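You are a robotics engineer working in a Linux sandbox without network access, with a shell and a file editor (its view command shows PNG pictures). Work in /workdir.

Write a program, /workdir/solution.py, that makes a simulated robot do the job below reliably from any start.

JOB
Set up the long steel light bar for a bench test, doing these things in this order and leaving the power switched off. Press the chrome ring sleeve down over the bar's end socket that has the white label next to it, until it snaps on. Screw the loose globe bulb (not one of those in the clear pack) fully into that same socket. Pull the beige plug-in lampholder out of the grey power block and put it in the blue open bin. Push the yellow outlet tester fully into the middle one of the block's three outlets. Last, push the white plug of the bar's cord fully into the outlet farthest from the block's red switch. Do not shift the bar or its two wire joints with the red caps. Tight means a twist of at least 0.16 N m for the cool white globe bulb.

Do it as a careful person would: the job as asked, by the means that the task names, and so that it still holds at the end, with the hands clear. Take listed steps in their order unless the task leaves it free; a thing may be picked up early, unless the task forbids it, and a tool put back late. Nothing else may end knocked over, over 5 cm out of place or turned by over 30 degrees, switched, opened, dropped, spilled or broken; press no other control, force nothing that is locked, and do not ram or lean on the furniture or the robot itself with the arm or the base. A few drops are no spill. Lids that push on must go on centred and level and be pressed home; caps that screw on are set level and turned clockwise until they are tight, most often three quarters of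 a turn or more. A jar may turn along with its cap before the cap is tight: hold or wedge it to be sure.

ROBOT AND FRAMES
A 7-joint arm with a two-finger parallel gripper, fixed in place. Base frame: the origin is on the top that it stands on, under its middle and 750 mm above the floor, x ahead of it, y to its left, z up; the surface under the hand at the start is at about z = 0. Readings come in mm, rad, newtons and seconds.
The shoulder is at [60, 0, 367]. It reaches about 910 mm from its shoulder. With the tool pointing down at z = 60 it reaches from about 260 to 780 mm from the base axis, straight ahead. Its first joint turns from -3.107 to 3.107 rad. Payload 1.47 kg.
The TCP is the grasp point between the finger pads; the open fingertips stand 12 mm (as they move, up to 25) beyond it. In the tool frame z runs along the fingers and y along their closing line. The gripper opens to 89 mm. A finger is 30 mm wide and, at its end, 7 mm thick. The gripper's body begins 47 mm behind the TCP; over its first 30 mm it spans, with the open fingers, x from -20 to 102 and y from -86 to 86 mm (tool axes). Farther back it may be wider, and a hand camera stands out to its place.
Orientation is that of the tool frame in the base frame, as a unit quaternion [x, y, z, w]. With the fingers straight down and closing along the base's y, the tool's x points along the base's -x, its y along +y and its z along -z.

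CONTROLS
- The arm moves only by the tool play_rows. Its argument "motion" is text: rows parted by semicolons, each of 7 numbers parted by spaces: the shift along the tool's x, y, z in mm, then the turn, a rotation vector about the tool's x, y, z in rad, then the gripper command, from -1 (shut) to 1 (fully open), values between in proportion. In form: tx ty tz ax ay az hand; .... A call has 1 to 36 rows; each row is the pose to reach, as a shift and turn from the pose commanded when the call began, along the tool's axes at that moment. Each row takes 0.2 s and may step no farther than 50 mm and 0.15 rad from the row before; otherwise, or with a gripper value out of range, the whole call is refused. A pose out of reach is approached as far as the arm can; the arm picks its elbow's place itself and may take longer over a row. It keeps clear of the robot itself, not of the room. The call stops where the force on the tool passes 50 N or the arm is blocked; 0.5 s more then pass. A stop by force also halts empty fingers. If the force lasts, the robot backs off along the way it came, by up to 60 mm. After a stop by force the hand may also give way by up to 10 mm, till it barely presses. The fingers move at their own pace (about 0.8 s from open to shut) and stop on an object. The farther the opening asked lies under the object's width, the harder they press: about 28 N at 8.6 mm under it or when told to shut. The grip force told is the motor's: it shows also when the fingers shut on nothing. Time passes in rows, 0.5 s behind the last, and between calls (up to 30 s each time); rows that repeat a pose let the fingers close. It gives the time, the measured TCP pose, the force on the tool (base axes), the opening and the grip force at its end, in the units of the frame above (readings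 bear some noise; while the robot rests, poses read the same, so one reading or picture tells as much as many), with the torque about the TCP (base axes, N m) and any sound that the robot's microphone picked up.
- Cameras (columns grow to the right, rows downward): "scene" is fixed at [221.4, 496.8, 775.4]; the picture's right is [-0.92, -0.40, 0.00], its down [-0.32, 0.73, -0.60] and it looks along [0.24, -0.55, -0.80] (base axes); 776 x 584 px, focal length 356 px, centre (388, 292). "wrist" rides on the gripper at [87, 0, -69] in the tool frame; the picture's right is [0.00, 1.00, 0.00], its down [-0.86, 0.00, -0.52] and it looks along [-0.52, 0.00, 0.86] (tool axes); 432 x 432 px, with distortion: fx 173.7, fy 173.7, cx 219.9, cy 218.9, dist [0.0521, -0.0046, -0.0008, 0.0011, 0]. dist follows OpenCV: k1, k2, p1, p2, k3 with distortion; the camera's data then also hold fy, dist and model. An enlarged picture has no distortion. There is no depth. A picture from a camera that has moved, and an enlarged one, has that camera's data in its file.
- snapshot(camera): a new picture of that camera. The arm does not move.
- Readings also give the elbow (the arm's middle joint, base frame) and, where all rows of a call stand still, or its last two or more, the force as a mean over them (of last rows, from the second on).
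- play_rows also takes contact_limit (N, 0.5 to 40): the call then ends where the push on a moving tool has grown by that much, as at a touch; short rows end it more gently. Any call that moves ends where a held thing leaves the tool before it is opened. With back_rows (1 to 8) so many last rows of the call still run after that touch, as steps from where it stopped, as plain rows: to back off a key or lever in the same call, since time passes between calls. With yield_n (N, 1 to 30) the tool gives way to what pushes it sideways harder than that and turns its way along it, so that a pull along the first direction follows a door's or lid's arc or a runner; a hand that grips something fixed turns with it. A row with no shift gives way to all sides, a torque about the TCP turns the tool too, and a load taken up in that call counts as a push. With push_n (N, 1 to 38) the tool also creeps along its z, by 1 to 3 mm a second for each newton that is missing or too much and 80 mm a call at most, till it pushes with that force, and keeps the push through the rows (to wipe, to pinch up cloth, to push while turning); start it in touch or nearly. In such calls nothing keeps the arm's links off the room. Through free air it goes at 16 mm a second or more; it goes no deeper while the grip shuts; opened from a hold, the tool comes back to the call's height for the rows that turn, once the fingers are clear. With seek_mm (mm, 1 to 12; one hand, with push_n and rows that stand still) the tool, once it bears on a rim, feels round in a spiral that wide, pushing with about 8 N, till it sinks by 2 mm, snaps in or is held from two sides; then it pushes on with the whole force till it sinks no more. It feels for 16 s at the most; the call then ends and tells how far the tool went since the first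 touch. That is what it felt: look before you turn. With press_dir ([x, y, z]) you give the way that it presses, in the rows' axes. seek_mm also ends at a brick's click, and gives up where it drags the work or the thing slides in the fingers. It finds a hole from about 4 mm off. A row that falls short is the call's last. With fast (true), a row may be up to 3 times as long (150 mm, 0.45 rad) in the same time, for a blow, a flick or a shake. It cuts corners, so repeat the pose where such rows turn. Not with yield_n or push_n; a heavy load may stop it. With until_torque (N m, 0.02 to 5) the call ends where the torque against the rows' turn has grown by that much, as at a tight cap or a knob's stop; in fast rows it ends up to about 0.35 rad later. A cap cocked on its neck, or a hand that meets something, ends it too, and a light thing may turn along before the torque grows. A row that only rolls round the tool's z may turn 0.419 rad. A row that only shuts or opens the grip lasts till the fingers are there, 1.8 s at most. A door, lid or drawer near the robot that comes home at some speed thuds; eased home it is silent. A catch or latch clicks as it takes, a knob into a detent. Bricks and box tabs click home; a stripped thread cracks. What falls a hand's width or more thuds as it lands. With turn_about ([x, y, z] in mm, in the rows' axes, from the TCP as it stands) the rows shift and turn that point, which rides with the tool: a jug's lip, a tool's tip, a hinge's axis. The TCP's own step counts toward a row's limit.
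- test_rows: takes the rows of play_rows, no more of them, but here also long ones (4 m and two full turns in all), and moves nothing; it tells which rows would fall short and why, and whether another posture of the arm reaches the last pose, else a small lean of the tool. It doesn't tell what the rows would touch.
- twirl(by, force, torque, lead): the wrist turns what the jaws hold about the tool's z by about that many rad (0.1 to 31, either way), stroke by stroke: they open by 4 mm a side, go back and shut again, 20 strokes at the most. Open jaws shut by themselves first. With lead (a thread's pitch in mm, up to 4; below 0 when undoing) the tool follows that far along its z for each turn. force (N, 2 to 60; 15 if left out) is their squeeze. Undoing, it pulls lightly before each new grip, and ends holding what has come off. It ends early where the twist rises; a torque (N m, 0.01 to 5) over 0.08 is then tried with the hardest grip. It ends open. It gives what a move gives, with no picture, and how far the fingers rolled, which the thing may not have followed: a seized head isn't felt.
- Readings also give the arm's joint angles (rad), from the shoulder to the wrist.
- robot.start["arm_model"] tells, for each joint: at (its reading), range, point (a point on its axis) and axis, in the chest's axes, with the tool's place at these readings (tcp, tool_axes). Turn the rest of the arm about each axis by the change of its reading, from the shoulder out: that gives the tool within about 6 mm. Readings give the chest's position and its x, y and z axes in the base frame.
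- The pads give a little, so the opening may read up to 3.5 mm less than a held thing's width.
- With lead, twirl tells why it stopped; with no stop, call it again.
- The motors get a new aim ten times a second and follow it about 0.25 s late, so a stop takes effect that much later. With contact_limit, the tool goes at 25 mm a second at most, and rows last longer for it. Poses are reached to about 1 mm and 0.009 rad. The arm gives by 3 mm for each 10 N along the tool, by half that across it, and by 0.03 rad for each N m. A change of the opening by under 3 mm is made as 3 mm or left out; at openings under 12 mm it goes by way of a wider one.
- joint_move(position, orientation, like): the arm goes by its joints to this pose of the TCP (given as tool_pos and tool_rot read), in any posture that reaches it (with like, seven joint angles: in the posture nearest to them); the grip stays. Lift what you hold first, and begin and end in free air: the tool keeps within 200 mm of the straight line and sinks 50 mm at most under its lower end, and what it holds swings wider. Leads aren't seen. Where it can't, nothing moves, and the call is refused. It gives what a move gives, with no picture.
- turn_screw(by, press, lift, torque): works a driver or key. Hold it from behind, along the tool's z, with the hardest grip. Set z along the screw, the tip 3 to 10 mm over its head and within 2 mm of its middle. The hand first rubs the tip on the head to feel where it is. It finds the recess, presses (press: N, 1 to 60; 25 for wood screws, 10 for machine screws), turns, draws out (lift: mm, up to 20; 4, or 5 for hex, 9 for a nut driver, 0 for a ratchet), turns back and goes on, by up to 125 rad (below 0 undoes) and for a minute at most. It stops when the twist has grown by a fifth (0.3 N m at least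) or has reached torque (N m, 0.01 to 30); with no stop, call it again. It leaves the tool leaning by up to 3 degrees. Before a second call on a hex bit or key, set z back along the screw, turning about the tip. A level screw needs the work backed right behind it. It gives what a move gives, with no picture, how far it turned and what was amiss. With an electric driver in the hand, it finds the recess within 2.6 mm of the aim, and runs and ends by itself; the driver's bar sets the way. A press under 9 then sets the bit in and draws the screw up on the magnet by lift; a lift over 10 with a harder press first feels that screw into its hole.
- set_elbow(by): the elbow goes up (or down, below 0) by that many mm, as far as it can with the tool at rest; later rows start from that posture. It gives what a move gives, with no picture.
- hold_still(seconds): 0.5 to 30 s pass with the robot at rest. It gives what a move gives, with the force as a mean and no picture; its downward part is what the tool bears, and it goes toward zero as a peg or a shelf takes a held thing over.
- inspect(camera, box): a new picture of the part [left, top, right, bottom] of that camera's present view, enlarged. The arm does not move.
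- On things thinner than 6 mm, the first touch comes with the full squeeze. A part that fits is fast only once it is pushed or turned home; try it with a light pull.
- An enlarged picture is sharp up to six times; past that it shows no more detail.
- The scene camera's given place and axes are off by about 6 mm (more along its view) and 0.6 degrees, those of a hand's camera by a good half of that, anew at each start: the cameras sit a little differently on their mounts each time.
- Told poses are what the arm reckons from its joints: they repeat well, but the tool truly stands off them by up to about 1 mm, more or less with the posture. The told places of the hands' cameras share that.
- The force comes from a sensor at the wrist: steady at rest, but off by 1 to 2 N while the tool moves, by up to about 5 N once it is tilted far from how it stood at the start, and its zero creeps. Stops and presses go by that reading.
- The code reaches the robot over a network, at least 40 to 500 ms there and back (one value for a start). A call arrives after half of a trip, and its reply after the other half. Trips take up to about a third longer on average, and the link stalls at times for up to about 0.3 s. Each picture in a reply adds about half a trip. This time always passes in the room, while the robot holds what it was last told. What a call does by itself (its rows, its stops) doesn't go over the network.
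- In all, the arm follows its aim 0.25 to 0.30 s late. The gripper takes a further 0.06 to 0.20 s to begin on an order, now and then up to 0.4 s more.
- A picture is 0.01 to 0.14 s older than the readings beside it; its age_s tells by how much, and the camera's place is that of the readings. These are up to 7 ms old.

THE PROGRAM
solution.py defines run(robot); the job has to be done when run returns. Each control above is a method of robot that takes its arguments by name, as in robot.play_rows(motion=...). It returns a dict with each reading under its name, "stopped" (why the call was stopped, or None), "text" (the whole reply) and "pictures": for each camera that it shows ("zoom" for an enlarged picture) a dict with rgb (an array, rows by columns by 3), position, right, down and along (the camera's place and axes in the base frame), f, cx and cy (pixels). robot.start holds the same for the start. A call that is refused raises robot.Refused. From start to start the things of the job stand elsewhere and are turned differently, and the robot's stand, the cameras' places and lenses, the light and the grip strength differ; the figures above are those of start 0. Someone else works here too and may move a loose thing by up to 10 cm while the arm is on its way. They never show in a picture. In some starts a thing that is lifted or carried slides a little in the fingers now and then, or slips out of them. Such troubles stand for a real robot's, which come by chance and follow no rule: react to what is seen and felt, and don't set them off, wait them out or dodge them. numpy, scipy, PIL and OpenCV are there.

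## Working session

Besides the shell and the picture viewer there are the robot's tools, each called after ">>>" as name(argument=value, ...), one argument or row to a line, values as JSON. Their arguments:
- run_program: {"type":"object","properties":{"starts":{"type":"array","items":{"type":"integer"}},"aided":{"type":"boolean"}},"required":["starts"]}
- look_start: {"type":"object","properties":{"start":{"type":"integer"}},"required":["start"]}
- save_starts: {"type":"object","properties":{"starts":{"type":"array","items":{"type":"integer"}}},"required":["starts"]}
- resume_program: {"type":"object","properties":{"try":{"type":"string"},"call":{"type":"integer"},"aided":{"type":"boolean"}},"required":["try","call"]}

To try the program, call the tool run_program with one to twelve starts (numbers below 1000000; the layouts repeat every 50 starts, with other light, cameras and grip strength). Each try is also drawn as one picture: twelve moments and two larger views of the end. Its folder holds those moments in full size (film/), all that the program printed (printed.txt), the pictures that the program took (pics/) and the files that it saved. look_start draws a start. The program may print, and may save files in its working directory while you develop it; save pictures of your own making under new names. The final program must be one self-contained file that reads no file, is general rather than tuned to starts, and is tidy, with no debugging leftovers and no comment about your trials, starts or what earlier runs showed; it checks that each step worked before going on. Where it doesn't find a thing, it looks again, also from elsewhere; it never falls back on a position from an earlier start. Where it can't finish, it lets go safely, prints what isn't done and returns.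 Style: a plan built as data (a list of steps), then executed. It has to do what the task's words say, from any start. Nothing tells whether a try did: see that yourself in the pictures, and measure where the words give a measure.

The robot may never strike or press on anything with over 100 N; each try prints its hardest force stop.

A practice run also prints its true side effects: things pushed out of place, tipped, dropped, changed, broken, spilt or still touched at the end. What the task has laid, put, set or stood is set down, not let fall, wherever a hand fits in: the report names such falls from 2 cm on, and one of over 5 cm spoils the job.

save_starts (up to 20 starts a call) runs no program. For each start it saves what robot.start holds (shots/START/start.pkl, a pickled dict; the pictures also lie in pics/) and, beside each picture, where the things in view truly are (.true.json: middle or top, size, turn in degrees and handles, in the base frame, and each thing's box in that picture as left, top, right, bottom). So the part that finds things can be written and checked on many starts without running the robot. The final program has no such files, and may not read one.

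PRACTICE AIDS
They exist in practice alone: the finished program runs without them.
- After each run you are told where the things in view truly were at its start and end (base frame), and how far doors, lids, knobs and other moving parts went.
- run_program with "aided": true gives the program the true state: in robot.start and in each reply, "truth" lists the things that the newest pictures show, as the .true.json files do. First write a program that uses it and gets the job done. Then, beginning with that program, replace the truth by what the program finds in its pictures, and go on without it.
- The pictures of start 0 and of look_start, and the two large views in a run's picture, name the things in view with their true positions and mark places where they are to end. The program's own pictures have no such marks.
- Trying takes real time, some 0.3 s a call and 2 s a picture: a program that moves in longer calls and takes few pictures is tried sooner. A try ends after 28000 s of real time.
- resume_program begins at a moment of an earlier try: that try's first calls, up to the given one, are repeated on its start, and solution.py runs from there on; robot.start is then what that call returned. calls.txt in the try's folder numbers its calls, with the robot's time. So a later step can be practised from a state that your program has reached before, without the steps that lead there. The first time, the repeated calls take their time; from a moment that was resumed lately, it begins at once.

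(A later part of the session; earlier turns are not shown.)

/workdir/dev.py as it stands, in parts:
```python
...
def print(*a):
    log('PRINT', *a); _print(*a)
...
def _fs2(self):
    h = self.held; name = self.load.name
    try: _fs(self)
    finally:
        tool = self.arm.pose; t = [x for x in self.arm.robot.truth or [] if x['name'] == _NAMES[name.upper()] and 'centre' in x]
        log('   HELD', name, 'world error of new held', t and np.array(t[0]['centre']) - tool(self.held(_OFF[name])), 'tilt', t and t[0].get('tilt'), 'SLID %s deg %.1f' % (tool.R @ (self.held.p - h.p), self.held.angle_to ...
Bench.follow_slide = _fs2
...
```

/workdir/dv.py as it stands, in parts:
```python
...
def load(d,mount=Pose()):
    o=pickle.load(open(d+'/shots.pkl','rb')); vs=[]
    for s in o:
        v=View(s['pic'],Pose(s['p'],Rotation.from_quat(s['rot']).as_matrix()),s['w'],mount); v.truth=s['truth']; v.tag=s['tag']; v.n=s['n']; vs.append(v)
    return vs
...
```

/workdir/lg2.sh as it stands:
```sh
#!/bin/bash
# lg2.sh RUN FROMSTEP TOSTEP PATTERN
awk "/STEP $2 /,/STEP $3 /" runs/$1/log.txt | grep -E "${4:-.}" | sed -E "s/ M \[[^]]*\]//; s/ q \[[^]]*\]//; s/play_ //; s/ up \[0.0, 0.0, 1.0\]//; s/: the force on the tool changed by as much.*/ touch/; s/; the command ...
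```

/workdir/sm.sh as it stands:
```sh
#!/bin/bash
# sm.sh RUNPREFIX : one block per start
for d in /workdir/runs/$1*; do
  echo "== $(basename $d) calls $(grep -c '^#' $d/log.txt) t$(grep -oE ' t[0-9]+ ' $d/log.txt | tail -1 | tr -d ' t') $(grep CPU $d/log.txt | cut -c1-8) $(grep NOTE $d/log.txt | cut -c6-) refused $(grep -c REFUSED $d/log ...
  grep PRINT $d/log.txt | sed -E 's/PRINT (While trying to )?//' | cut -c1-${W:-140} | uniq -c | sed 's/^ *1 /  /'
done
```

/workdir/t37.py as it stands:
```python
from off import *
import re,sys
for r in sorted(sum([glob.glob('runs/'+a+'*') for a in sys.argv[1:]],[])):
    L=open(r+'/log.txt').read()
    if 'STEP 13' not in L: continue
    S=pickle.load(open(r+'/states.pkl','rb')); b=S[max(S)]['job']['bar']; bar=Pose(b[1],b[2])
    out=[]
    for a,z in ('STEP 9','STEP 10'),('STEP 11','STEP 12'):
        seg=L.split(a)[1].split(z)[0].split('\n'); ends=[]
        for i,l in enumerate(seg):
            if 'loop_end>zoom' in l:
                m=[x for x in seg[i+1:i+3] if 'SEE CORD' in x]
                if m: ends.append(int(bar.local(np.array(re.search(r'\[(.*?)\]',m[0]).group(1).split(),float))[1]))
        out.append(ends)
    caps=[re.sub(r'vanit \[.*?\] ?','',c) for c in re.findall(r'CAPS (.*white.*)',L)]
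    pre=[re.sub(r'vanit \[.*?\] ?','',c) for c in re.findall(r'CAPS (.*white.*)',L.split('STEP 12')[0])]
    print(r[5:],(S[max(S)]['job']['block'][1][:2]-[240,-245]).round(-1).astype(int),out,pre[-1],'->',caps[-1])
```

>>> run_program(
  starts=[81,74,52,66,21,64,55,70],
  aided=true,
)

```text
start 81: the program ran to its end; ended at 831 s after 535 calls; force stops 1, the hardest at 50 N; side effects: none; picture: runs/076_start81/film.png
truly, at the start (base frame, mm): fourth lampholder middle [279.0, 153.0, 17.0], turned to 0.0 degrees (shut -2.0, open 2.0); plug-in lampholder middle [240.0, -345.0, 53.0], turned -90.0 degrees; parts bin top [464.0, -450.0, 4.0], turned 178.0 degrees; outlet tester middle [328.0, -141.0, 14.0], turned -107.0 degrees; middle bench outlet middle [240.0, -295.0, 31.0], turned -90.0 degrees; extension cord plug middle [71.0, 270.0, 8.0], turned -91.0 degrees; left bench outlet middle [240.0, -245.0, 31.0], turned -90.0 degrees; test button middle [250.0, -384.0, 42.0], slid to -0.0 (shut 0.0, open 3.0); reset button middle [230.0, -384.0, 42.0], slid to -0.0 (shut 0.0, open 3.0); power block switch middle [240.0, -442.0, 44.0], turned to -12.0 degrees (shut -12.0, open 12.0); voltage pen middle [335.0, -300.0, 9.0], turned 99.0 degrees; dimmer knob middle [240.0, -513.0, 47.0], turned to 135.0 degrees (shut -135.0, open 135.0); parts bin middle [464.0, -450.0, 38.0], turned 178.0 degrees; cross screwdriver middle [345.0, -525.0, 15.0], turned -84.0 degrees; battery cap middle [324.0, -227.0, 10.0], turned 99.0 degrees; pliers middle [183.0, -549.0, 8.0], turned 88.0 degrees
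truly, at the end (base frame, mm): fourth lampholder middle [280.0, 154.0, 17.0], turned to -0.2 degrees (shut -2.0, open 2.0); plug-in lampholder middle [466.0, -452.0, 33.0], turned -32.0 degrees; parts bin top [464.0, -450.0, 4.0], turned 178.0 degrees; outlet tester middle [237.0, -295.0, 59.0], turned -90.0 degrees; middle bench outlet middle [240.0, -295.0, 31.0], turned -90.0 degrees; extension cord plug middle [240.0, -245.0, 49.0], turned -93.0 degrees; left bench outlet middle [240.0, -245.0, 31.0], turned -90.0 degrees; cool white globe bulb middle [280.0, 154.0, 66.0], turned -82.0 degrees; chrome socket sleeve middle [280.0, 154.0, 33.0], turned -90.0 degrees; mounting crossbar middle [375.0, 159.0, 1.0], turned -111.0 degrees; battery cap middle [324.0, -227.0, 10.0], turned 99.0 degrees; packed mirror middle [623.0, 307.0, 280.0], turned -90.0 degrees; extension cord middle [162.0, 170.0, 14.0]; insulation offcut middle [580.0, -240.0, 16.0], turned 108.0 degrees; voltage pen middle [335.0, -300.0, 9.0], turned 99.0 degrees; insulation offcut middle [606.0, -238.0, 16.0], turned 108.0 degrees
truly, parts that move: fourth lampholder turns from -2 (shut) to 2 (open) degrees: 0 at the start, -0.2 to 0 on the way, -0.2 at the end; test button slides from 0 (shut) to 3 (open) mm: -0 at the start, -0 to -0 on the way, -0 at the end; reset button slides from 0 (shut) to 3 (open) mm: -0 at the start, -0 to -0 on the way, -0 at the end; power block switch turns from -12 (shut) to 12 (open) degrees: -12 at the start, -12 to -12 on the way, -12 at the end; dimmer knob turns from -135 (shut) to 135 (open) degrees: 135 at the start, 135 to 135 on the way, 135 at the end; third lampholder turns from -2 (shut) to 2 (open) degrees: 0 at the start, 0 to 0 on the way, -0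 at the end; desk lamp shade turns from 0 (shut) to 30 (open) degrees: -0 at the start, -0 to -0 on the way, -0 at the end; glass cleaner trigger turns from 0 (shut) to 20 (open) degrees: -0 at the start, -0 to -0 on the way, -0 at the end
The job is done.

start 74: the program ran to its end; ended at 794 s after 539 calls; force stops 0; side effects: none; picture: runs/076_start74/film.png
truly, at the start (base frame, mm): fourth lampholder middle [229.0, 253.0, 17.0], turned to 0.0 degrees (shut -2.0, open 2.0); plug-in lampholder middle [190.0, -245.0, 53.0], turned -90.0 degrees; parts bin top [402.0, -373.0, 4.0], turned 177.0 degrees; outlet tester middle [278.0, -41.0, 14.0], turned -107.0 degrees; middle bench outlet middle [190.0, -195.0, 31.0], turned -90.0 degrees; extension cord plug middle [21.0, 370.0, 8.0], turned -91.0 degrees; left bench outlet middle [190.0, -145.0, 31.0], turned -90.0 degrees; cool white globe bulb middle [390.0, 100.0, 50.0], turned -90.0 degrees; mounting crossbar middle [325.0, 259.0, 1.0], turned -111.0 degrees; chrome socket sleeve middle [398.0, 327.0, 11.0], turned -90.0 degrees; battery cap middle [275.0, -127.0, 10.0], turned 99.0 degrees; packed mirror middle [573.0, 407.0, 280.0], turned -90.0 degrees; extension cord middle [119.0, 302.0, 5.0]; voltage pen middle [285.0, -200.0, 9.0], turned 99.0 degrees; voltage pen button middle [288.0, -214.0, 20.0], slid to -0.0 (shut 0.0, open 2.0); third lampholder middle [214.0, 397.0, 17.0], turned to 0.0 degrees (shut -2.0, open 2.0)
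truly, at the end (base frame, mm): fourth lampholder middle [231.0, 253.0, 17.0], turned to -0.2 degrees (shut -2.0, open 2.0); plug-in lampholder middle [401.0, -375.0, 33.0], turned -33.0 degrees; parts bin top [402.0, -373.0, 4.0], turned 177.0 degrees; outlet tester middle [186.0, -195.0, 59.0], turned -90.0 degrees; middle bench outlet middle [190.0, -195.0, 31.0], turned -90.0 degrees; extension cord plug middle [189.0, -145.0, 49.0], turned -91.0 degrees; left bench outlet middle [190.0, -145.0, 31.0], turned -90.0 degrees; battery cap middle [275.0, -127.0, 10.0], turned 99.0 degrees; insulation offcut middle [556.0, -138.0, 16.0], turned 108.0 degrees; parts dish middle [540.0, -155.0, 21.0], turned -90.0 degrees; insulation offcut middle [552.0, -165.0, 16.0], turned 108.0 degrees; voltage pen middle [285.0, -200.0, 9.0], turned 99.0 degrees; cool white globe bulb middle [231.0, 253.0, 66.0], turned -82.0 degrees; mounting crossbar middle [325.0, 259.0, 1.0], turned -111.0 degrees; chrome socket sleeve middle [231.0, 253.0, 33.0], turned -90.0 degrees; test button middle [200.0, -284.0, 42.0], slid to -0.0 (shut 0.0, open 3.0)
truly, parts that move: fourth lampholder turns from -2 (shut) to 2 (open) degrees: 0 at the start, -0.2 to 0 on the way, -0.2 at the end; voltage pen button slides from 0 (shut) to 2 (open) mm: -0 at the start, -0 to -0 on the way, -0 at the end; third lampholder turns from -2 (shut) to 2 (open) degrees: 0 at the start, 0 to 0 on the way, 0 at the end; desk lamp shade turns from 0 (shut) to 30 (open) degrees: -0 at the start, -0 to -0 on the way, -0 at the end; test button slides from 0 (shut) to 3 (open) mm: -0 at the start, -0 to -0 on the way, -0 at the end; power block switch turns from -12 (shut) to 12 (open) degrees: -12 at the start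, -12 to -12 on the way, -12 at the end; dimmer knob turns from -135 (shut) to 135 (open) degrees: 135 at the start, 135 to 135 on the way, 135 at the end; reset button slides from 0 (shut) to 3 (open) mm: -0 at the start, -0 to -0 on the way, -0 at the end
While trying to press the sleeve onto the labelled socket: the sleeve did not snap on.
The job is done.

start 52: the program ran to its end; ended at 1108 s after 738 calls; force stops 0; side effects: none; picture: runs/076_start52/film.png
truly, at the start (base frame, mm): fourth lampholder middle [279.0, 603.0, 17.0], turned to 0.0 degrees (shut -2.0, open 2.0); plug-in lampholder middle [240.0, 105.0, 53.0], turned -90.0 degrees; parts bin top [423.0, 158.0, 4.0], turned 178.0 degrees; outlet tester middle [329.0, 309.0, 14.0], turned -107.0 degrees; middle bench outlet middle [240.0, 155.0, 31.0], turned -90.0 degrees; extension cord plug middle [71.0, 720.0, 8.0], turned -91.0 degrees; left bench outlet middle [240.0, 205.0, 31.0], turned -90.0 degrees; parts bin middle [423.0, 158.0, 38.0], turned 178.0 degrees; voltage pen button middle [338.0, 136.0, 20.0], slid to -0.0 (shut 0.0, open 2.0); voltage pen middle [335.0, 150.0, 9.0], turned 99.0 degrees; parts dish middle [590.0, 195.0, 21.0], turned -90.0 degrees; test button middle [250.0, 66.0, 42.0], slid to -0.0 (shut 0.0, open 3.0); battery cap middle [325.0, 223.0, 10.0], turned 99.0 degrees; reset button middle [230.0, 66.0, 42.0], slid to -0.0 (shut 0.0, open 3.0); power block switch middle [240.0, 8.0, 44.0], turned to -12.0 degrees (shut -12.0, open 12.0); cross screwdriver middle [345.0, -75.0, 15.0], turned -84.0 degrees
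truly, at the end (base frame, mm): plug-in lampholder middle [410.0, 172.0, 22.0], turned -109.0 degrees; parts bin top [423.0, 158.0, 4.0], turned 178.0 degrees; outlet tester middle [236.0, 155.0, 59.0], turned -90.0 degrees; middle bench outlet middle [240.0, 155.0, 31.0], turned -90.0 degrees; extension cord plug middle [240.0, 205.0, 49.0], turned -89.0 degrees; left bench outlet middle [240.0, 205.0, 31.0], turned -90.0 degrees; power block switch middle [240.0, 8.0, 44.0], turned to -12.0 degrees (shut -12.0, open 12.0); cross screwdriver middle [345.0, -75.0, 15.0], turned -84.0 degrees; test button middle [250.0, 66.0, 42.0], slid to -0.0 (shut 0.0, open 3.0); dimmer knob middle [240.0, -63.0, 47.0], turned to 135.0 degrees (shut -135.0, open 135.0); reset button middle [230.0, 66.0, 42.0], slid to -0.0 (shut 0.0, open 3.0); parts bin middle [423.0, 158.0, 38.0], turned 178.0 degrees; voltage pen middle [335.0, 150.0, 9.0], turned 99.0 degrees; cardboard bulb tray middle [605.0, -65.0, 14.0], turned -90.0 degrees; insulating tape middle [250.0, -172.0, 10.0], turned -90.0 degrees; battery cap middle [325.0, 223.0, 10.0], turned 99.0 degrees
truly, parts that move: fourth lampholder turns from -2 (shut) to 2 (open) degrees: 0 at the start, -0.2 to 0 on the way, -0.2 at the end; voltage pen button slides from 0 (shut) to 2 (open) mm: -0 at the start, -0 to -0 on the way, -0 at the end; test button slides from 0 (shut) to 3 (open) mm: -0 at the start, -0 to -0 on the way, -0 at the end; reset button slides from 0 (shut) to 3 (open) mm: -0 at the start, -0 to -0 on the way, -0 at the end; power block switch turns from -12 (shut) to 12 (open) degrees: -12 at the start, -12 to -12 on the way, -12 at the end; dimmer knob turns from -135 (shut) to 135 (open) degrees: 135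 at the start, 135 to 135 on the way, 135 at the end; glass cleaner trigger turns from 0 (shut) to 20 (open) degrees: -0 at the start, -0 to -0 on the way, -0 at the end; third lampholder turns from -2 (shut) to 2 (open) degrees: 0 at the start, 0 to 0 on the way, 0 at the end
While trying to pay out more cord: the cord does not stay out.
While trying to pay out more cord: the cord does not stay out.
While trying to pay out more cord: the cord does not stay out.
The job is done.

start 66: the program ran to its end; ended at 1213 s after 640 calls; force stops 2, the hardest at 50 N; side effects: none; picture: runs/076_start66/film.png
truly, at the start (base frame, mm): fourth lampholder middle [229.0, 203.0, 17.0], turned to 0.0 degrees (shut -2.0, open 2.0); plug-in lampholder middle [190.0, -295.0, 53.0], turned -90.0 degrees; parts bin top [422.0, -457.0, 4.0], turned -179.0 degrees; outlet tester middle [278.0, -91.0, 14.0], turned -107.0 degrees; middle bench outlet middle [190.0, -245.0, 31.0], turned -90.0 degrees; extension cord plug middle [21.0, 320.0, 8.0], turned -91.0 degrees; left bench outlet middle [190.0, -195.0, 31.0], turned -90.0 degrees; parts dish middle [540.0, -205.0, 21.0], turned -90.0 degrees; voltage pen button middle [288.0, -264.0, 20.0], slid to -0.0 (shut 0.0, open 2.0); voltage pen middle [285.0, -250.0, 9.0], turned 99.0 degrees; parts bin middle [422.0, -457.0, 38.0], turned -179.0 degrees; battery cap middle [274.0, -177.0, 10.0], turned 99.0 degrees; cardboard bulb tray middle [555.0, -465.0, 14.0], turned -90.0 degrees; cool white globe bulb middle [390.0, 50.0, 50.0], turned -90.0 degrees; cross screwdriver middle [295.0, -475.0, 15.0], turned -84.0 degrees; power block switch middle [190.0, -392.0, 44.0], turned to -12.0 degrees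 (shut -12.0, open 12.0)
truly, at the end (base frame, mm): plug-in lampholder middle [423.0, -461.0, 33.0], turned -30.0 degrees; parts bin top [422.0, -457.0, 4.0], turned -179.0 degrees; outlet tester middle [187.0, -245.0, 60.0], turned -90.0 degrees; middle bench outlet middle [190.0, -245.0, 31.0], turned -90.0 degrees; extension cord plug middle [191.0, -195.0, 49.0], turned -91.0 degrees; left bench outlet middle [190.0, -195.0, 31.0], turned -90.0 degrees; cool white globe bulb middle [230.0, 203.0, 66.0], turned -82.0 degrees; battery cap middle [274.0, -177.0, 10.0], turned 99.0 degrees; mounting crossbar middle [325.0, 209.0, 1.0], turned -111.0 degrees; chrome socket sleeve middle [230.0, 203.0, 33.0], turned -90.0 degrees; parts dish middle [540.0, -205.0, 21.0], turned -90.0 degrees; insulation offcut middle [552.0, -215.0, 16.0], turned 108.0 degrees; voltage pen middle [285.0, -250.0, 9.0], turned 99.0 degrees; packed mirror middle [573.0, 357.0, 280.0], turned -90.0 degrees
truly, parts that move: fourth lampholder turns from -2 (shut) to 2 (open) degrees: 0 at the start, -0.2 to 0 on the way, -0.2 at the end; voltage pen button slides from 0 (shut) to 2 (open) mm: -0 at the start, -0 to -0 on the way, -0 at the end; power block switch turns from -12 (shut) to 12 (open) degrees: -12 at the start, -12 to -12 on the way, -12 at the end; dimmer knob turns from -135 (shut) to 135 (open) degrees: 135 at the start, 135 to 135 on the way, 135 at the end; test button slides from 0 (shut) to 3 (open) mm: -0 at the start, -0 to -0 on the way, -0 at the end; reset button slides from 0 (shut) to 3 (open) mm: -0 at the start, -0 to -0 on the way, -0 at the end; third lampholder turns from -2 (shut) to 2 (open) degrees: 0 at the start, 0 to 0 on the way, 0 at the end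; glass cleaner trigger turns from 0 (shut) to 20 (open) degrees: -0 at the start, -0 to -0 on the way, -0 at the end
While trying to push the tester into the middle outlet: the tester slipped out of the fingers.
While trying to push the tester into the middle outlet: the tester slipped out of the fingers.
The job is done.

start 21: the program ran to its end; ended at 872 s after 546 calls; force stops 0; side effects: none; picture: runs/076_start21/film.png
truly, at the start (base frame, mm): fourth lampholder middle [279.0, 203.0, 17.0], turned to 0.0 degrees (shut -2.0, open 2.0); plug-in lampholder middle [240.0, -295.0, 53.0], turned -90.0 degrees; parts bin top [440.0, -259.0, 4.0], turned -180.0 degrees; outlet tester middle [328.0, -91.0, 14.0], turned -107.0 degrees; middle bench outlet middle [240.0, -245.0, 31.0], turned -90.0 degrees; extension cord plug middle [71.0, 320.0, 8.0], turned -91.0 degrees; left bench outlet middle [240.0, -195.0, 31.0], turned -90.0 degrees; parts bin middle [440.0, -259.0, 38.0], turned -180.0 degrees; voltage pen middle [335.0, -250.0, 9.0], turned 99.0 degrees; test button middle [250.0, -334.0, 42.0], slid to -0.0 (shut 0.0, open 3.0); battery cap middle [324.0, -177.0, 10.0], turned 99.0 degrees; reset button middle [230.0, -334.0, 42.0], slid to -0.0 (shut 0.0, open 3.0); power block switch middle [240.0, -392.0, 44.0], turned to -12.0 degrees (shut -12.0, open 12.0); torch middle [484.0, -456.0, 702.0], turned -90.0 degrees; parts dish middle [590.0, -205.0, 21.0], turned -90.0 degrees; dimmer knob middle [240.0, -463.0, 47.0], turned to 135.0 degrees (shut -135.0, open 135.0)
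truly, at the end (base frame, mm): fourth lampholder middle [282.0, 206.0, 17.0], turned to -0.1 degrees (shut -2.0, open 2.0); plug-in lampholder middle [443.0, -260.0, 33.0], turned -29.0 degrees; parts bin top [440.0, -259.0, 4.0], turned -180.0 degrees; outlet tester middle [236.0, -245.0, 59.0], turned -90.0 degrees; middle bench outlet middle [240.0, -245.0, 31.0], turned -90.0 degrees; extension cord plug middle [240.0, -195.0, 49.0], turned -91.0 degrees; left bench outlet middle [240.0, -195.0, 31.0], turned -90.0 degrees; cool white globe bulb middle [282.0, 206.0, 66.0], turned -83.0 degrees; battery cap middle [324.0, -177.0, 10.0], turned 99.0 degrees; chrome socket sleeve middle [282.0, 206.0, 33.0], turned -79.0 degrees; mounting crossbar middle [375.0, 209.0, 1.0], turned -111.0 degrees; parts bin middle [440.0, -259.0, 38.0], turned -180.0 degrees; voltage pen middle [335.0, -250.0, 9.0], turned 99.0 degrees; insulation offcut middle [572.0, -220.0, 16.0], turned 108.0 degrees; insulation offcut middle [606.0, -188.0, 16.0], turned 108.0 degrees; parts dish middle [590.0, -205.0, 21.0], turned -90.0 degrees
truly, parts that move: fourth lampholder turns from -2 (shut) to 2 (open) degrees: 0 at the start, -0.1 to 0.1 on the way, -0.1 at the end; test button slides from 0 (shut) to 3 (open) mm: -0 at the start, -0 to -0 on the way, -0 at the end; reset button slides from 0 (shut) to 3 (open) mm: -0 at the start, -0 to -0 on the way, -0 at the end; power block switch turns from -12 (shut) to 12 (open) degrees: -12 at the start, -12 to -12 on the way, -12 at the end; dimmer knob turns from -135 (shut) to 135 (open) degrees: 135 at the start, 135 to 135 on the way, 135 at the end; third lampholder turns from -2 (shut) to 2 (open) degrees: 0 at the start, 0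 to 0 on the way, 0 at the end; desk lamp shade turns from 0 (shut) to 30 (open) degrees: -0 at the start, -0 to -0 on the way, -0 at the end; voltage pen button slides from 0 (shut) to 2 (open) mm: -0 at the start, -0 to -0 on the way, -0 at the end
While trying to press the sleeve onto the labelled socket: the sleeve did not snap on.
While trying to push the tester into the middle outlet: the tester slipped out of the fingers.
The job is done.

start 64: the program ran to its end; ended at 1110 s after 718 calls; force stops 0; side effects: none; picture: runs/076_start64/film.png
truly, at the start (base frame, mm): fourth lampholder middle [279.0, 253.0, 17.0], turned to 0.0 degrees (shut -2.0, open 2.0); plug-in lampholder middle [240.0, -245.0, 53.0], turned -90.0 degrees; parts bin top [450.0, -445.0, 4.0], turned -2.0 degrees; outlet tester middle [328.0, -41.0, 14.0], turned -107.0 degrees; middle bench outlet middle [240.0, -195.0, 31.0], turned -90.0 degrees; extension cord plug middle [71.0, 370.0, 8.0], turned -91.0 degrees; left bench outlet middle [240.0, -145.0, 31.0], turned -90.0 degrees; test button middle [250.0, -284.0, 42.0], slid to -0.0 (shut 0.0, open 3.0); voltage pen middle [335.0, -200.0, 9.0], turned 99.0 degrees; reset button middle [230.0, -284.0, 42.0], slid to -0.0 (shut 0.0, open 3.0); power block switch middle [240.0, -342.0, 44.0], turned to -12.0 degrees (shut -12.0, open 12.0); battery cap middle [325.0, -127.0, 10.0], turned 99.0 degrees; parts bin middle [450.0, -445.0, 38.0], turned -2.0 degrees; cross screwdriver middle [345.0, -425.0, 15.0], turned -84.0 degrees; dimmer knob middle [240.0, -413.0, 47.0], turned to 135.0 degrees (shut -135.0, open 135.0); parts dish middle [590.0, -155.0, 21.0], turned -90.0 degrees
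truly, at the end (base frame, mm): fourth lampholder middle [279.0, 254.0, 17.0], turned to -0.3 degrees (shut -2.0, open 2.0); plug-in lampholder middle [451.0, -442.0, 33.0], turned -32.0 degrees; parts bin top [450.0, -445.0, 4.0], turned -2.0 degrees; outlet tester middle [236.0, -195.0, 59.0], turned -90.0 degrees; middle bench outlet middle [240.0, -195.0, 31.0], turned -90.0 degrees; extension cord plug middle [240.0, -145.0, 49.0], turned -91.0 degrees; left bench outlet middle [240.0, -145.0, 31.0], turned -90.0 degrees; battery cap middle [325.0, -127.0, 10.0], turned 99.0 degrees; voltage pen middle [335.0, -200.0, 9.0], turned 99.0 degrees; cool white globe bulb middle [279.0, 254.0, 66.0], turned -81.0 degrees; parts dish middle [590.0, -155.0, 21.0], turned -90.0 degrees; insulation offcut middle [606.0, -138.0, 16.0], turned 108.0 degrees; chrome socket sleeve middle [279.0, 254.0, 33.0], turned -100.0 degrees; insulation offcut middle [602.0, -165.0, 16.0], turned 108.0 degrees; mounting crossbar middle [375.0, 259.0, 1.0], turned -111.0 degrees; test button middle [250.0, -284.0, 42.0], slid to -0.0 (shut 0.0, open 3.0)
truly, parts that move: fourth lampholder turns from -2 (shut) to 2 (open) degrees: 0 at the start, -0.3 to 0 on the way, -0.3 at the end; test button slides from 0 (shut) to 3 (open) mm: -0 at the start, -0 to -0 on the way, -0 at the end; reset button slides from 0 (shut) to 3 (open) mm: -0 at the start, -0 to -0 on the way, -0 at the end; power block switch turns from -12 (shut) to 12 (open) degrees: -12 at the start, -12 to -12 on the way, -12 at the end; dimmer knob turns from -135 (shut) to 135 (open) degrees: 135 at the start, 135 to 135 on the way, 135 at the end; third lampholder turns from -2 (shut) to 2 (open) degrees: 0 at the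 start, 0 to 0 on the way, 0 at the end; voltage pen button slides from 0 (shut) to 2 (open) mm: -0 at the start, -0 to -0 on the way, -0 at the end; second lampholder turns from -2 (shut) to 2 (open) degrees: -0 at the start, -0 to -0 on the way, -0 at the end
While trying to press the sleeve onto the labelled socket: the sleeve keeps catching on the socket's rim.
While trying to push the tester into the middle outlet: the tester slipped out of the fingers.
While trying to push the tester into the middle outlet: the arm fell short of a pose.
While trying to push the tester into the middle outlet: the arm fell short of a pose.
Looking again: the fingers did not shut on the tester.
Looking again: the fingers did not shut on the tester.
Looking again: the fingers did not shut on the tester.
Looking again: the fingers did not shut on the tester.
The job is done.

start 55: the program ran to its end; ended at 825 s after 558 calls; force stops 0; side effects: none; picture: runs/076_start55/film.png
truly, at the start (base frame, mm): fourth lampholder middle [279.0, 203.0, 17.0], turned to 0.0 degrees (shut -2.0, open 2.0); plug-in lampholder middle [240.0, -295.0, 53.0], turned -90.0 degrees; parts bin top [466.0, -406.0, 4.0], turned -8.0 degrees; outlet tester middle [328.0, -91.0, 14.0], turned -107.0 degrees; middle bench outlet middle [240.0, -245.0, 31.0], turned -90.0 degrees; extension cord plug middle [71.0, 320.0, 8.0], turned -91.0 degrees; left bench outlet middle [240.0, -195.0, 31.0], turned -90.0 degrees; power block switch middle [240.0, -392.0, 44.0], turned to -12.0 degrees (shut -12.0, open 12.0); dimmer knob middle [240.0, -463.0, 47.0], turned to 135.0 degrees (shut -135.0, open 135.0); test button middle [250.0, -334.0, 42.0], slid to -0.0 (shut 0.0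, open 3.0); reset button middle [230.0, -334.0, 42.0], slid to -0.0 (shut 0.0, open 3.0); cross screwdriver middle [345.0, -475.0, 15.0], turned -84.0 degrees; parts bin middle [466.0, -406.0, 38.0], turned -8.0 degrees; voltage pen middle [335.0, -250.0, 9.0], turned 99.0 degrees; pliers middle [183.0, -499.0, 8.0], turned 88.0 degrees; insulating tape middle [250.0, -572.0, 10.0], turned -90.0 degrees
truly, at the end (base frame, mm): plug-in lampholder middle [467.0, -404.0, 33.0], turned -38.0 degrees; parts bin top [466.0, -406.0, 4.0], turned -8.0 degrees; outlet tester middle [237.0, -245.0, 59.0], turned -90.0 degrees; middle bench outlet middle [240.0, -245.0, 31.0], turned -90.0 degrees; extension cord plug middle [240.0, -195.0, 49.0], turned -91.0 degrees; left bench outlet middle [240.0, -195.0, 31.0], turned -90.0 degrees; cool white globe bulb middle [280.0, 204.0, 66.0], turned -85.0 degrees; battery cap middle [324.0, -177.0, 10.0], turned 99.0 degrees; chrome socket sleeve middle [280.0, 204.0, 33.0], turned -90.0 degrees; mounting crossbar middle [375.0, 209.0, 1.0], turned -111.0 degrees; voltage pen middle [335.0, -250.0, 9.0], turned 99.0 degrees; insulation offcut middle [580.0, -190.0, 16.0], turned 108.0 degrees; insulation offcut middle [572.0, -220.0, 16.0], turned 108.0 degrees; insulation offcut middle [606.0, -188.0, 16.0], turned 108.0 degrees; parts dish middle [590.0, -205.0, 21.0], turned -90.0 degrees; insulation offcut middle [602.0, -215.0, 16.0], turned 108.0 degrees
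truly, parts that move: fourth lampholder turns from -2 (shut) to 2 (open) degrees: 0 at the start, -0.2 to 0 on the way, -0.2 at the end; power block switch turns from -12 (shut) to 12 (open) degrees: -12 at the start, -12 to -12 on the way, -12 at the end; dimmer knob turns from -135 (shut) to 135 (open) degrees: 135 at the start, 135 to 135 on the way, 135 at the end; test button slides from 0 (shut) to 3 (open) mm: -0 at the start, -0 to -0 on the way, -0 at the end; reset button slides from 0 (shut) to 3 (open) mm: -0 at the start, -0 to -0 on the way, -0 at the end; third lampholder turns from -2 (shut) to 2 (open) degrees: 0 at the start, 0 to 0 on the way, -0 at the end; desk lamp shade turns from 0 (shut) to 30 (open) degrees: -0 at the start, -0 to -0 on the way, -0 at the end; glass cleaner trigger turns from 0 (shut) to 20 (open) degrees: -0 at the start, -0 to -0 on the way, -0 at the end
Looking again: the tester is no longer where it was.
The job is done.

start 70: the program ran to its end; ended at 897 s after 582 calls; force stops 0; side effects: none; picture: runs/076_start70/film.png
truly, at the start (base frame, mm): fourth lampholder middle [279.0, 203.0, 17.0], turned to 0.0 degrees (shut -2.0, open 2.0); plug-in lampholder middle [240.0, -295.0, 53.0], turned -90.0 degrees; parts bin top [466.0, -471.0, 4.0], turned -21.0 degrees; outlet tester middle [328.0, -91.0, 14.0], turned -107.0 degrees; middle bench outlet middle [240.0, -245.0, 31.0], turned -90.0 degrees; extension cord plug middle [71.0, 320.0, 8.0], turned -91.0 degrees; left bench outlet middle [240.0, -195.0, 31.0], turned -90.0 degrees; voltage pen button middle [338.0, -264.0, 20.0], slid to -0.0 (shut 0.0, open 2.0); test button middle [250.0, -334.0, 42.0], slid to -0.0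 (shut 0.0, open 3.0); voltage pen middle [335.0, -250.0, 9.0], turned 99.0 degrees; reset button middle [230.0, -334.0, 42.0], slid to -0.0 (shut 0.0, open 3.0); power block switch middle [240.0, -392.0, 44.0], turned to -12.0 degrees (shut -12.0, open 12.0); battery cap middle [324.0, -177.0, 10.0], turned 99.0 degrees; parts bin middle [466.0, -471.0, 38.0], turned -21.0 degrees; cross screwdriver middle [345.0, -475.0, 15.0], turned -84.0 degrees; dimmer knob middle [240.0, -463.0, 47.0], turned to 135.0 degrees (shut -135.0, open 135.0)
truly, at the end (base frame, mm): plug-in lampholder middle [470.0, -464.0, 33.0], turned -51.0 degrees; outlet tester middle [236.0, -245.0, 59.0], turned -90.0 degrees; middle bench outlet middle [240.0, -245.0, 31.0], turned -90.0 degrees; extension cord plug middle [239.0, -195.0, 49.0], turned -91.0 degrees; left bench outlet middle [240.0, -195.0, 31.0], turned -90.0 degrees; cool white globe bulb middle [283.0, 209.0, 66.0], turned -80.0 degrees; battery cap middle [324.0, -177.0, 10.0], turned 99.0 degrees; chrome socket sleeve middle [283.0, 209.0, 33.0], turned -90.0 degrees; mounting crossbar middle [375.0, 209.0, 1.0], turned -111.0 degrees; voltage pen middle [335.0, -250.0, 9.0], turned 99.0 degrees; insulation offcut middle [580.0, -190.0, 16.0], turned 108.0 degrees; insulation offcut middle [572.0, -220.0, 16.0], turned 108.0 degrees; insulation offcut middle [606.0, -188.0, 16.0], turned 108.0 degrees; parts dish middle [590.0, -205.0, 21.0], turned -90.0 degrees; insulation offcut middle [602.0, -215.0, 16.0], turned 108.0 degrees; packed mirror middle [623.0, 357.0, 280.0], turned -90.0 degrees
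truly, parts that move: fourth lampholder turns from -2 (shut) to 2 (open) degrees: 0 at the start, -0.2 to 0 on the way, -0.2 at the end; voltage pen button slides from 0 (shut) to 2 (open) mm: -0 at the start, -0 to -0 on the way, -0 at the end; test button slides from 0 (shut) to 3 (open) mm: -0 at the start, -0 to -0 on the way, -0 at the end; reset button slides from 0 (shut) to 3 (open) mm: -0 at the start, -0 to -0 on the way, -0 at the end; power block switch turns from -12 (shut) to 12 (open) degrees: -12 at the start, -12 to -12 on the way, -12 at the end; dimmer knob turns from -135 (shut) to 135 (open) degrees: 135 at the start, 135 to 135 on the way, 135 at the end; third lampholder turns from -2 (shut) to 2 (open) degrees: 0 at the start, 0 to 0 on the way, -0 at the end; glass cleaner trigger turns from 0 (shut) to 20 (open) degrees: -0 at the start, -0 to -0 on the way, -0 at the end
While trying to press the sleeve onto the labelled socket: the sleeve did not snap on.
While trying to move the lampholder from the block to the bin: the bin has moved.
Looking again: the tester is no longer where it was.
The job is done.
```

```bash
cd /workdir; python t37.py 076; ./sm.sh 076 | grep "==" | cut -c1-100; for s in 81 66; do grep "force" runs/076_start$s/log.txt | grep -v "changed by as much" | sed -E "s/ M \[[^]]*\]//; s/ q \[[^]]*\]//" | cut -c1-200; done
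```

```text
076_start21 [0 0] [[230, 320, 359], [255, 311, 392]] black [5, 4] white [6, 15] -> black [4, 0] white [4, 13]
076_start52 [  0 400] [[231, 309, 352], [231, 290, 354, 354, 348, 345, 342, 340, 340, 340, 337, 337, 337, 336, 336]] black [0, 0] white [3, 11] -> black [-3, -10] white [-1, 2]
076_start55 [0 0] [[225, 321, 361], [249, 321, 400]] black [1, -1] white [3, 10] -> black [1, -2] white [3, 10]
076_start64 [ 0 50] [[225, 338], [225, 304, 402]] black [1, 1] white [0, 0] -> black [1, -3] white [3, 9]
076_start66 [-50   0] [[227, 332], [243, 308, 342, 371]] black [2, 0] white [4, 13] -> black [2, 0] white [4, 12]
076_start70 [0 0] [[224, 316, 355], [247, 319, 410]] black [2, 2] white [5, 13] -> black [2, 2] white [4, 14]
076_start74 [-50  50] [[225, 334], [230, 300, 346, 392]] black [2, -1] white [4, 10] -> black [2, -2] white [4, 10]
076_start81 [  0 -50] [[231, 297, 348], [261, 298, 333, 380]] black [1, 0] white [3, 11] -> black [1, -4] white [2, 9]
== 076_start21 calls 546 t872 CPU 90.0 screwed 11.8 refused 1 | black [4, 0] white [4, 13]
== 076_start52 calls 738 t1108 CPU 91.1 screwed 11.1 refused 0 | black [-3, -10] white [-1, 2]
== 076_start55 calls 558 t825 CPU 121. screwed 11.9 refused 0 | black [1, -2] white [3, 10]
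== 076_start64 calls 718 t1110 CPU 152. screwed 11.3 refused 0 | black [1, -3] white [3, 9]
== 076_start66 calls 640 t1212 CPU 161. screwed 12.4 refused 0 | black [2, 0] white [4, 12]
== 076_start70 calls 582 t897 CPU 107. screwed 11.8 refused 0 | black [2, 2] white [4, 14]
== 076_start74 calls 539 t794 CPU 73.8 screwed 11.7 refused 0 | black [2, -2] white [4, 10]
== 076_start81 calls 535 t831 CPU 89.3 screwed 12.4 refused 0 | black [1, -4] white [2, 9]
#66 play_ press_sleeve>nudge t97 [278.9 153.8  50.2] F [-0.7 -0.8  0.2] w 50.0 ['heard: snap', 'stopped in row 1: the force on the tool passed its limit at 50 N (the readings are from after the stop);
#65 play_ press_sleeve>nudge t120 [230.  203.4  49.9] F [-0.8 -1.   5.6] w 49.9 ['heard: snap', 'stopped in row 1: the force on the tool passed its limit at 50 N (the readings are from after the stop)
#422 play_ plug_in>press_home>press>nudge t841 [ 187.1 -244.2  119.6] F [-0.2  1.   2.5] w 0.0 ['stopped in row 1: the force on the tool passed its limit at 50 N (the readings are from after the stop)
```

```bash
cd /workdir; for s in 74 21 70 64; do echo == $s; W=150 ./lg2.sh 076_start$s 3 4 "touch_down|press_sleeve>nudge|HELD|PRINT|SEE SOCKET|pick>grip.* w [45]" | sed 's/press_sleeve>//; s/sink_into>touch_down>line/td/; s/world error of new held//; s/\["stopped in row [0-9]* touch//' | head -16; done
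```

```text
== 74
 SEE SOCKET 0.63 [228.8 252.5 41.5] yaw 6 TRUE [([229, 253, 17], None, None)]
#52 fetch>pick>grip t74 [396.7 325.2 33.1] F [0. 0.7 0.3] w 50.0 
 HELD sleeve  [1.1 0.2 0.9] tilt 0 
#58 td t84 [228.7 252.4 55.6] F [0.1 0.5 0.2] w 50.0 
#60 nudge t86 [230.2 253.5 40.6] F [-1.1 -1.2 15.4] w 50.0 
PRINT While trying to press the sleeve onto the labelled socket: the sleeve did not snap on.
#67 recover>lay>lay>set_down>touch_down>line t101 [389.8 -36.4 23.5] F [0.4 0.4 0.5] w 50.0 
 SEE SOCKET 0.63 [229.7 252.2 41.5] yaw 6 TRUE [([229, 253, 17], None, None)]
#87 fetch>pick>grip t125 [392.6 -34.1 32.7] F [0.1 0.2 0.5] w 50.0 
 HELD sleeve  [ 0.3 0.4 -0.2] tilt 0 
#98 td t141 [229.7 252.5 55.6] F [0.6 0.7 1. ] w 50.0 
#100 nudge t144 [230.7 253.2 37.6] F [-1.1 -1.2 17.5] w 50.0 ['heard: snap']
== 21
 SEE SOCKET 0.58 [279.9 204. 41.5] yaw 7 TRUE [([279, 203, 17], None, None)]
#53 fetch>pick>grip t81 [447.9 276.3 33. ] F [0.1 0.1 0.2] w 49.6 
 HELD sleeve  [-0. -0.1 -0.3] tilt 0 
#64 td t96 [279.8 203.9 56.1] F [-0.3 0. 0.8] w 49.1 
#66 nudge t98 [281.2 205.1 41.5] F [-0.7 -1.7 15.4] w 48.7 
PRINT While trying to press the sleeve onto the labelled socket: the sleeve did not snap on.
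#73 recover>lay>lay>set_down>touch_down>line t114 [439.6 -83.8 23.1] F [ 0.1 0. -0.4] w 48.7 
 SEE SOCKET 0.59 [279.2 203.9 41.5] yaw 7 TRUE [([279, 203, 17], None, None)]
#92 fetch>pick>grip t138 [438.9 -82.7 32.9] F [0. 0.5 0.3] w 49.6 
 HELD sleeve  [-0.7 0.2 0.1] tilt 0 
#102 td t154 [279.2 203.9 63.4] F [ 0.1 0.3 -0.3] w 49.1 
#105 td t158 [279.7 204.1 55.5] F [ 0. -0.2 -0.3] w 49.1 
#107 nudge t161 [281.4 204.4 37.2] F [-1.7 -2. 17.3] w 48.7 ['heard: snap']
== 70
 SEE SOCKET 0.53 [279.4 204.1 41.5] yaw 7 TRUE [([279, 203, 17], None, None)]
#55 fetch>pick>grip t81 [446.6 277.6 33.1] F [-0.1 0.2 0.1] w 50.0 
 HELD sleeve  [ 0.2 -0.4 -0.2] tilt 0 
#66 td t95 [279.3 203.6 63.1] F [-0.1 0.2 -0.3] w 50.0 
#69 td t98 [280.9 204.6 56.1] F [-0.6 -0.4 0.6] w 50.0 
#71 nudge t100 [281.9 205. 41.2] F [-1. -3.1 17.8] w 50.0 
PRINT While trying to press the sleeve onto the labelled socket: the sleeve did not snap on.
#78 recover>lay>lay>set_down>touch_down>line t115 [441. -85. 23.3] F [-0.3 0.1 0. ] w 50.0 
 SEE SOCKET 0.54 [281. 205.6 41.5] yaw 7 TRUE [([281, 204, 17], None, None)]
#99 fetch>pick>grip t141 [440. -84.1 33.2] F [-0.1 0. 0.3] w 50.0 
 HELD sleeve  [1.2 0. 1.3] tilt 0 
#109 td t156 [280.7 205.5 55.8] F [-0.4 -0.1 0.9] w 50.0 
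#111 nudge t159 [282.1 207.7 38.3] F [-1.7 -1.3 17.9] w 50.0 ['heard: snap']
== 64
 SEE SOCKET 0.63 [279.8 253.5 41.5] yaw 6 TRUE [([279, 253, 17], None, None)]
#51 fetch>pick>grip t74 [446.9 326.4 33. ] F [-0.1 -0.2 0.3] w 49.9 
 HELD sleeve  [ 0.4 -0.3 1.3] tilt 0 
#63 td t88 [279.3 253.5 61.7] F [-0.2 -0.1 0. ] w 49.7 
#66 td t91 [281.4 253.5 63. ] F [-0.2 -0.2 -0.1] w 49.7 
#69 td t95 [278.7 254.1 62.5] F [0.1 0. 0. ] w 49.7 
#73 td t99 [279.9 252.3 62.7] F [ 0.1 -0.1 0.1] w 49.7 
#76 td t102 [280.1 254.5 62.1] F [ 0.2 -0.4 -0.2] w 49.7 
#79 td t105 [278.8 253.2 62.4] F [ 0. -0.1 0. ] w 49.7 
#82 td t108 [282.4 253.4 66.3] F [ 0.2 -0.2 -0.2] w 49.7 
#85 td t111 [277.7 255.1 68.1] F [ 0. 0. -0.3] w 49.7 
#88 td t115 [279.5 252.1 62.9] F [0.3 0.1 0. ] w 49.7 
#91 td t118 [280.7 256.5 67.7] F [ 0. -0.3 -0.1] w 49.7 
#94 td t122 [277.1 251.7 67. ] F [ 0.2 -0.4 0. ] w 49.7 
PRINT While trying to press the sleeve onto the labelled socket: the sleeve keeps catching on the socket's rim.
#104 recover>lay>lay>set_down>touch_down>line t136 [440.5 -36.6 33.4] F [ 0.2 -0.2 -0.2] w 49.2 
```

```bash
cd /workdir; cat > t38.py <<'E'
from off import *
import sys
for r in sys.argv[1:]:
    o=pickle.load(open('runs/'+r+'/shots.pkl','rb')); S=pickle.load(open('runs/'+r+'/states.pkl','rb')); off=(S[max(S)]['job']['block'][1][:2]-[240,-245]); off=(off/50).round()*50
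    print(r); last=None
    for s in o:
        st=max(k for k in S if S[k]['n']<=s['n'])
        if st<8: continue
        t={x['name']:x for x in s['truth'] or [] if 'centre' in x}
        row=[(n[:5],(np.array(t[n]['centre'])-np.r_[off,0]).astype(int).tolist(),t[n].get('yaw')) for n in t if n.startswith(('split','white spl','black spl'))]
        row.sort()
        if len(row)>=2 and row!=last: print('  ',st,s['tag'][-22:],row); last=row
E
python t38.py 076_start55 076_start70 | cut -c1-170; W=150 ./lg2.sh 076_start64 7 8 "PRINT|SEE TESTER|pick>grip|fell|out of reach" | sed 's/plug_in>make_ready>//' | head -40
```

```text
076_start55
076_start70
 SEE TESTER 0.78 [328. -40.9 13.5] yaw 163 TRUE [([328, -41, 14], -107, 90)]
#232 take_up>pick>grip t328 [339.3 -44.8 145.2] F [-0.1 -0.3 0.2] w 52.0 
 SEE TESTER 0.78 [327.4 -40.8 13.5] yaw 163 TRUE [([328, -41, 14], -107, 90)]
 SEE TESTER 0.79 [327.4 -40.7 13.5] yaw 163 TRUE [([328, -41, 14], -107, 90)]
#237 take_up>pick>grip t333 [339. -44.3 35.5] F [-0.1 -0.3 0.3] w 32.0 
 SEE TESTER 0.66 [422.5 103.2 13.5] yaw 90 TRUE [([422, 102, 14], -180, 90)]
#251 take_up>pick>grip t364 [423.4 149.8 116. ] F [ 0. -0.8 0.2] w 52.9 
 SEE TESTER 0.73 [422.4 102.5 13.5] yaw 90 TRUE [([422, 102, 14], -180, 90)]
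 SEE TESTER 0.73 [421.9 102.4 13.5] yaw 90 TRUE [([422, 102, 14], -180, 90)]
#257 take_up>pick>grip t370 [421.5 107. 28.2] F [ 0. -0.6 0.2] w 32.0 
 SEE TESTER 0.45 [421.8 103.3 37. ] yaw -91 up [1, 0, 0] TRUE [([422, 103, 36], -180, 180)]
 SEE TESTER 0.46 [421.8 103.3 37. ] yaw 89 up [1, 0, 0] TRUE [([422, 103, 36], -180, 180)]
 SEE TESTER 0.55 [421.6 103.2 36.4] yaw 116 up [1, -0.01, 0.02] TRUE [([422, 103, 36], -180, 180)]
#289 take_up>pick>grip t440 [421.8 167.9 119.8] F [ 0.4 -0.9 0.2] w 52.9 
 SEE TESTER 0.75 [422.2 102.5 36.4] yaw 116 up [1, -0.01, 0.02] TRUE [([422, 103, 36], -180, 180)]
 SEE TESTER 0.74 [421.7 102.5 36.4] yaw 117 up [1, -0.01, 0.02] TRUE [([422, 103, 36], -180, 180)]
#295 take_up>pick>grip t446 [421.9 124.7 33. ] F [ 0.3 -0.8 0.4] w 32.0 
 SEE TESTER 0.66 [421.7 102.7 13.5] yaw -90 up [0, 0, -1] TRUE [([421, 104, 14], -180, 90)]
#317 take_up>pick>grip t483 [422.1 172. 110.9] F [ 0.5 -0.5 0.4] w 52.9 
 SEE TESTER 0.74 [421.6 102.3 13.5] yaw -90 up [0, 0, -1] TRUE [([421, 104, 14], -180, 90)]
 SEE TESTER 0.75 [421.2 102.3 13.5] yaw -90 up [0, 0, -1] TRUE [([421, 104, 14], -180, 90)]
#323 take_up>pick>grip t489 [421.3 127.3 26.7] F [ 0.4 -0.5 0.3] w 32.0 
PRINT While trying to push the tester into the middle outlet: the tester slipped out of the fingers.
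 SEE TESTER none
 SEE TESTER 0.27 [ 207.2 -314.9 13.5] yaw -95 TRUE [([210, 137, 14], -11, 90)]
 SEE TESTER 0.29 [ 234.7 -253.9 15.5] yaw 87 up [0, -1, 0] TRUE [([210, 137, 14], -11, 90)]
 SEE TESTER 0.43 [211.4 138.6 13.5] yaw 82 up [0, 0, -1] TRUE [([210, 137, 14], -11, 90)]
 SEE TESTER 0.68 [210.1 138.1 13.5] yaw 79 up [0, 0, -1] TRUE [([210, 137, 14], -11, 90)]
#349 take_up>pick>grip t542 [211.6 145.5 142.8] F [ 0.3 -1. 0.1] w 53.1 
 SEE TESTER 0.68 [210.4 137.8 13.5] yaw 79 up [0, 0, -1] TRUE [([210, 137, 14], -11, 90)]
 SEE TESTER 0.73 [210.4 137.5 13.5] yaw 79 up [0, 0, -1] TRUE [([210, 137, 14], -11, 90)]
#354 take_up>pick>line t547 [210. 135.8 51. ] F [ 0.1 -0.6 0.3] w 53.1 ["out of reach, approached as far as the arm can: row 6 (row
PRINT While trying to push the tester into the middle outlet: the arm fell short of a pose.
 SEE TESTER 0.68 [209.9 137.7 13.5] yaw 79 up [0, 0, -1] TRUE [([210, 137, 14], -11, 90)]
#365 take_up>pick>grip t574 [211.6 145. 142.8] F [ 0.4 -0.6 0.2] w 53.1 
 SEE TESTER 0.62 [210.6 139.2 13.5] yaw 79 up [0, 0, -1] TRUE [([210, 137, 14], -11, 90)]
 SEE TESTER 0.73 [210.1 137.4 13.5] yaw 79 up [0, 0, -1] TRUE [([210, 137, 14], -11, 90)]
#370 take_up>pick>line t578 [209.9 136.3 51.2] F [ 0.3 -0.7 0.3] w 53.1 ["out of reach, approached as far as the arm can: row 5 (ro
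PRINT While trying to push the tester into the middle outlet: the arm fell short of a pose.
 SEE TESTER 0.62 [210.4 139.4 13.5] yaw 79 up [0, 0, -1] TRUE [([210, 137, 14], -11, 90)]
```

```bash
cd /workdir; grep -E "^#354 " runs/076_start64/log.txt | cut -c1-420;  W=130 ./lg2.sh 076_start64 7 8 "PRINT|SEE TESTER|pick>grip.* w [0-3]|line.*touch" | sed 's/plug_in>make_ready>//; s/ up \[[^]]*\]//' | awk '/fell short/{n++} n>=2' | awk '!/SEE/ || NR%3==0' | head -24; grep -E "^#32[3-9] |^#33[01] " runs/076_start64/log.txt | sed -E "s/ M \[[^]]*\]//; s/ q \[[^]]*\]//; s/ F \[[^]]*\]//" | cut -c1-170
```

```text
#354 play_ plug_in>make_ready>take_up>pick>line t547 [210.  135.8  51. ] F [ 0.1 -0.6  0.3] M [0.13, 0.0, -0.03] w 53.1 q [0.76, 0.16, -0.02, 2.94, -0.55, 0.3, 3.04] ["out of reach, approached as far as the arm can: row 6 (row 6: the arm would meet the robot's body; short by 10.0 mm and 0.0 rad)"]
PRINT While trying to push the tester into the middle outlet: the arm fell short of a pose.
 SEE TESTER 0.72 [210.3 137.3 13.5] yaw 79 TRUE [([210, 137, 14], -11, 90)]
#386 take_up>pick>grip t611 [213.3 124.2 34.9] F [ 0.2 -0.6 0.4] w 35.6 
PRINT Looking again: the fingers did not shut on the tester.
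 SEE TESTER 0.72 [210.8 136.8 13.5] yaw 79 TRUE [([211, 137, 14], -11, 90)]
#405 take_up>pick>grip t653 [214. 124.2 34.5] F [ 0.3 -0.7 0.4] w 35.6 
PRINT Looking again: the fingers did not shut on the tester.
 SEE TESTER 0.64 [211.6 136.6 13.5] yaw 79 TRUE [([212, 137, 14], -11, 90)]
#420 take_up>pick>grip t682 [216.3 130.5 35.4] F [-0.5 -1.3 6.2] w 35.2 
PRINT Looking again: the fingers did not shut on the tester.
 SEE TESTER 0.67 [212.6 138.2 13.5] yaw 79 TRUE [([213, 137, 14], -10, 90)]
#434 take_up>pick>grip t713 [217.6 131.7 35.4] F [-0.2 0. 5.7] w 35.2 
PRINT Looking again: the fingers did not shut on the tester.
#442 take_up>pick>grip t739 [214.2 136.6 143.9] F [ 0.7 -0.9 0.6] w 39.1 
#448 take_up>pick>grip t745 [210.9 120.2 36.6] F [ 0.6 -0.8 1.4] w 32.0 
 SEE TESTER 0.73 [421. 103.3 13.5] yaw 120 TRUE [([422, 103, 14], 30, 90)]
#471 take_up>pick>grip t787 [434. 81.3 26.5] F [ 1.1 -0.9 0.9] w 32.0 
#323 play_ plug_in>make_ready>take_up>pick>grip t489 [421.3 127.3  26.7] w 32.0 
#324 play_ plug_in>make_ready>lift>line t491 [421.2 127.4  97.3] w 32.0 
#325 joint plug_in>carry>approach>travel t492 [392.8  73.3 108.8] w 32.0 
#326 joint plug_in>carry>approach>travel t494 [368.7  25.5 118.6] w 0.0 ['stopped: the held thing left the tool; the commanded pose is now the measured one']
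#327 play_ recover>line t495 [368.8  25.8 170.8] w 0.0 
#328 play_ plug_in>make_ready>find>examine>look_at>grip t497 [368.8  25.7 170.5] w 60.0 
#329 joint plug_in>make_ready>find>examine>look_at>go>approach>travel t498 [387.2   6.4 140. ] w 60.0 
#330 joint plug_in>make_ready>find>examine>look_at>go>approach>travel t500 [339.3  37.8 106.8] w 60.0 
#331 pic 48 plug_in>make_ready>find>examine>zoom
```

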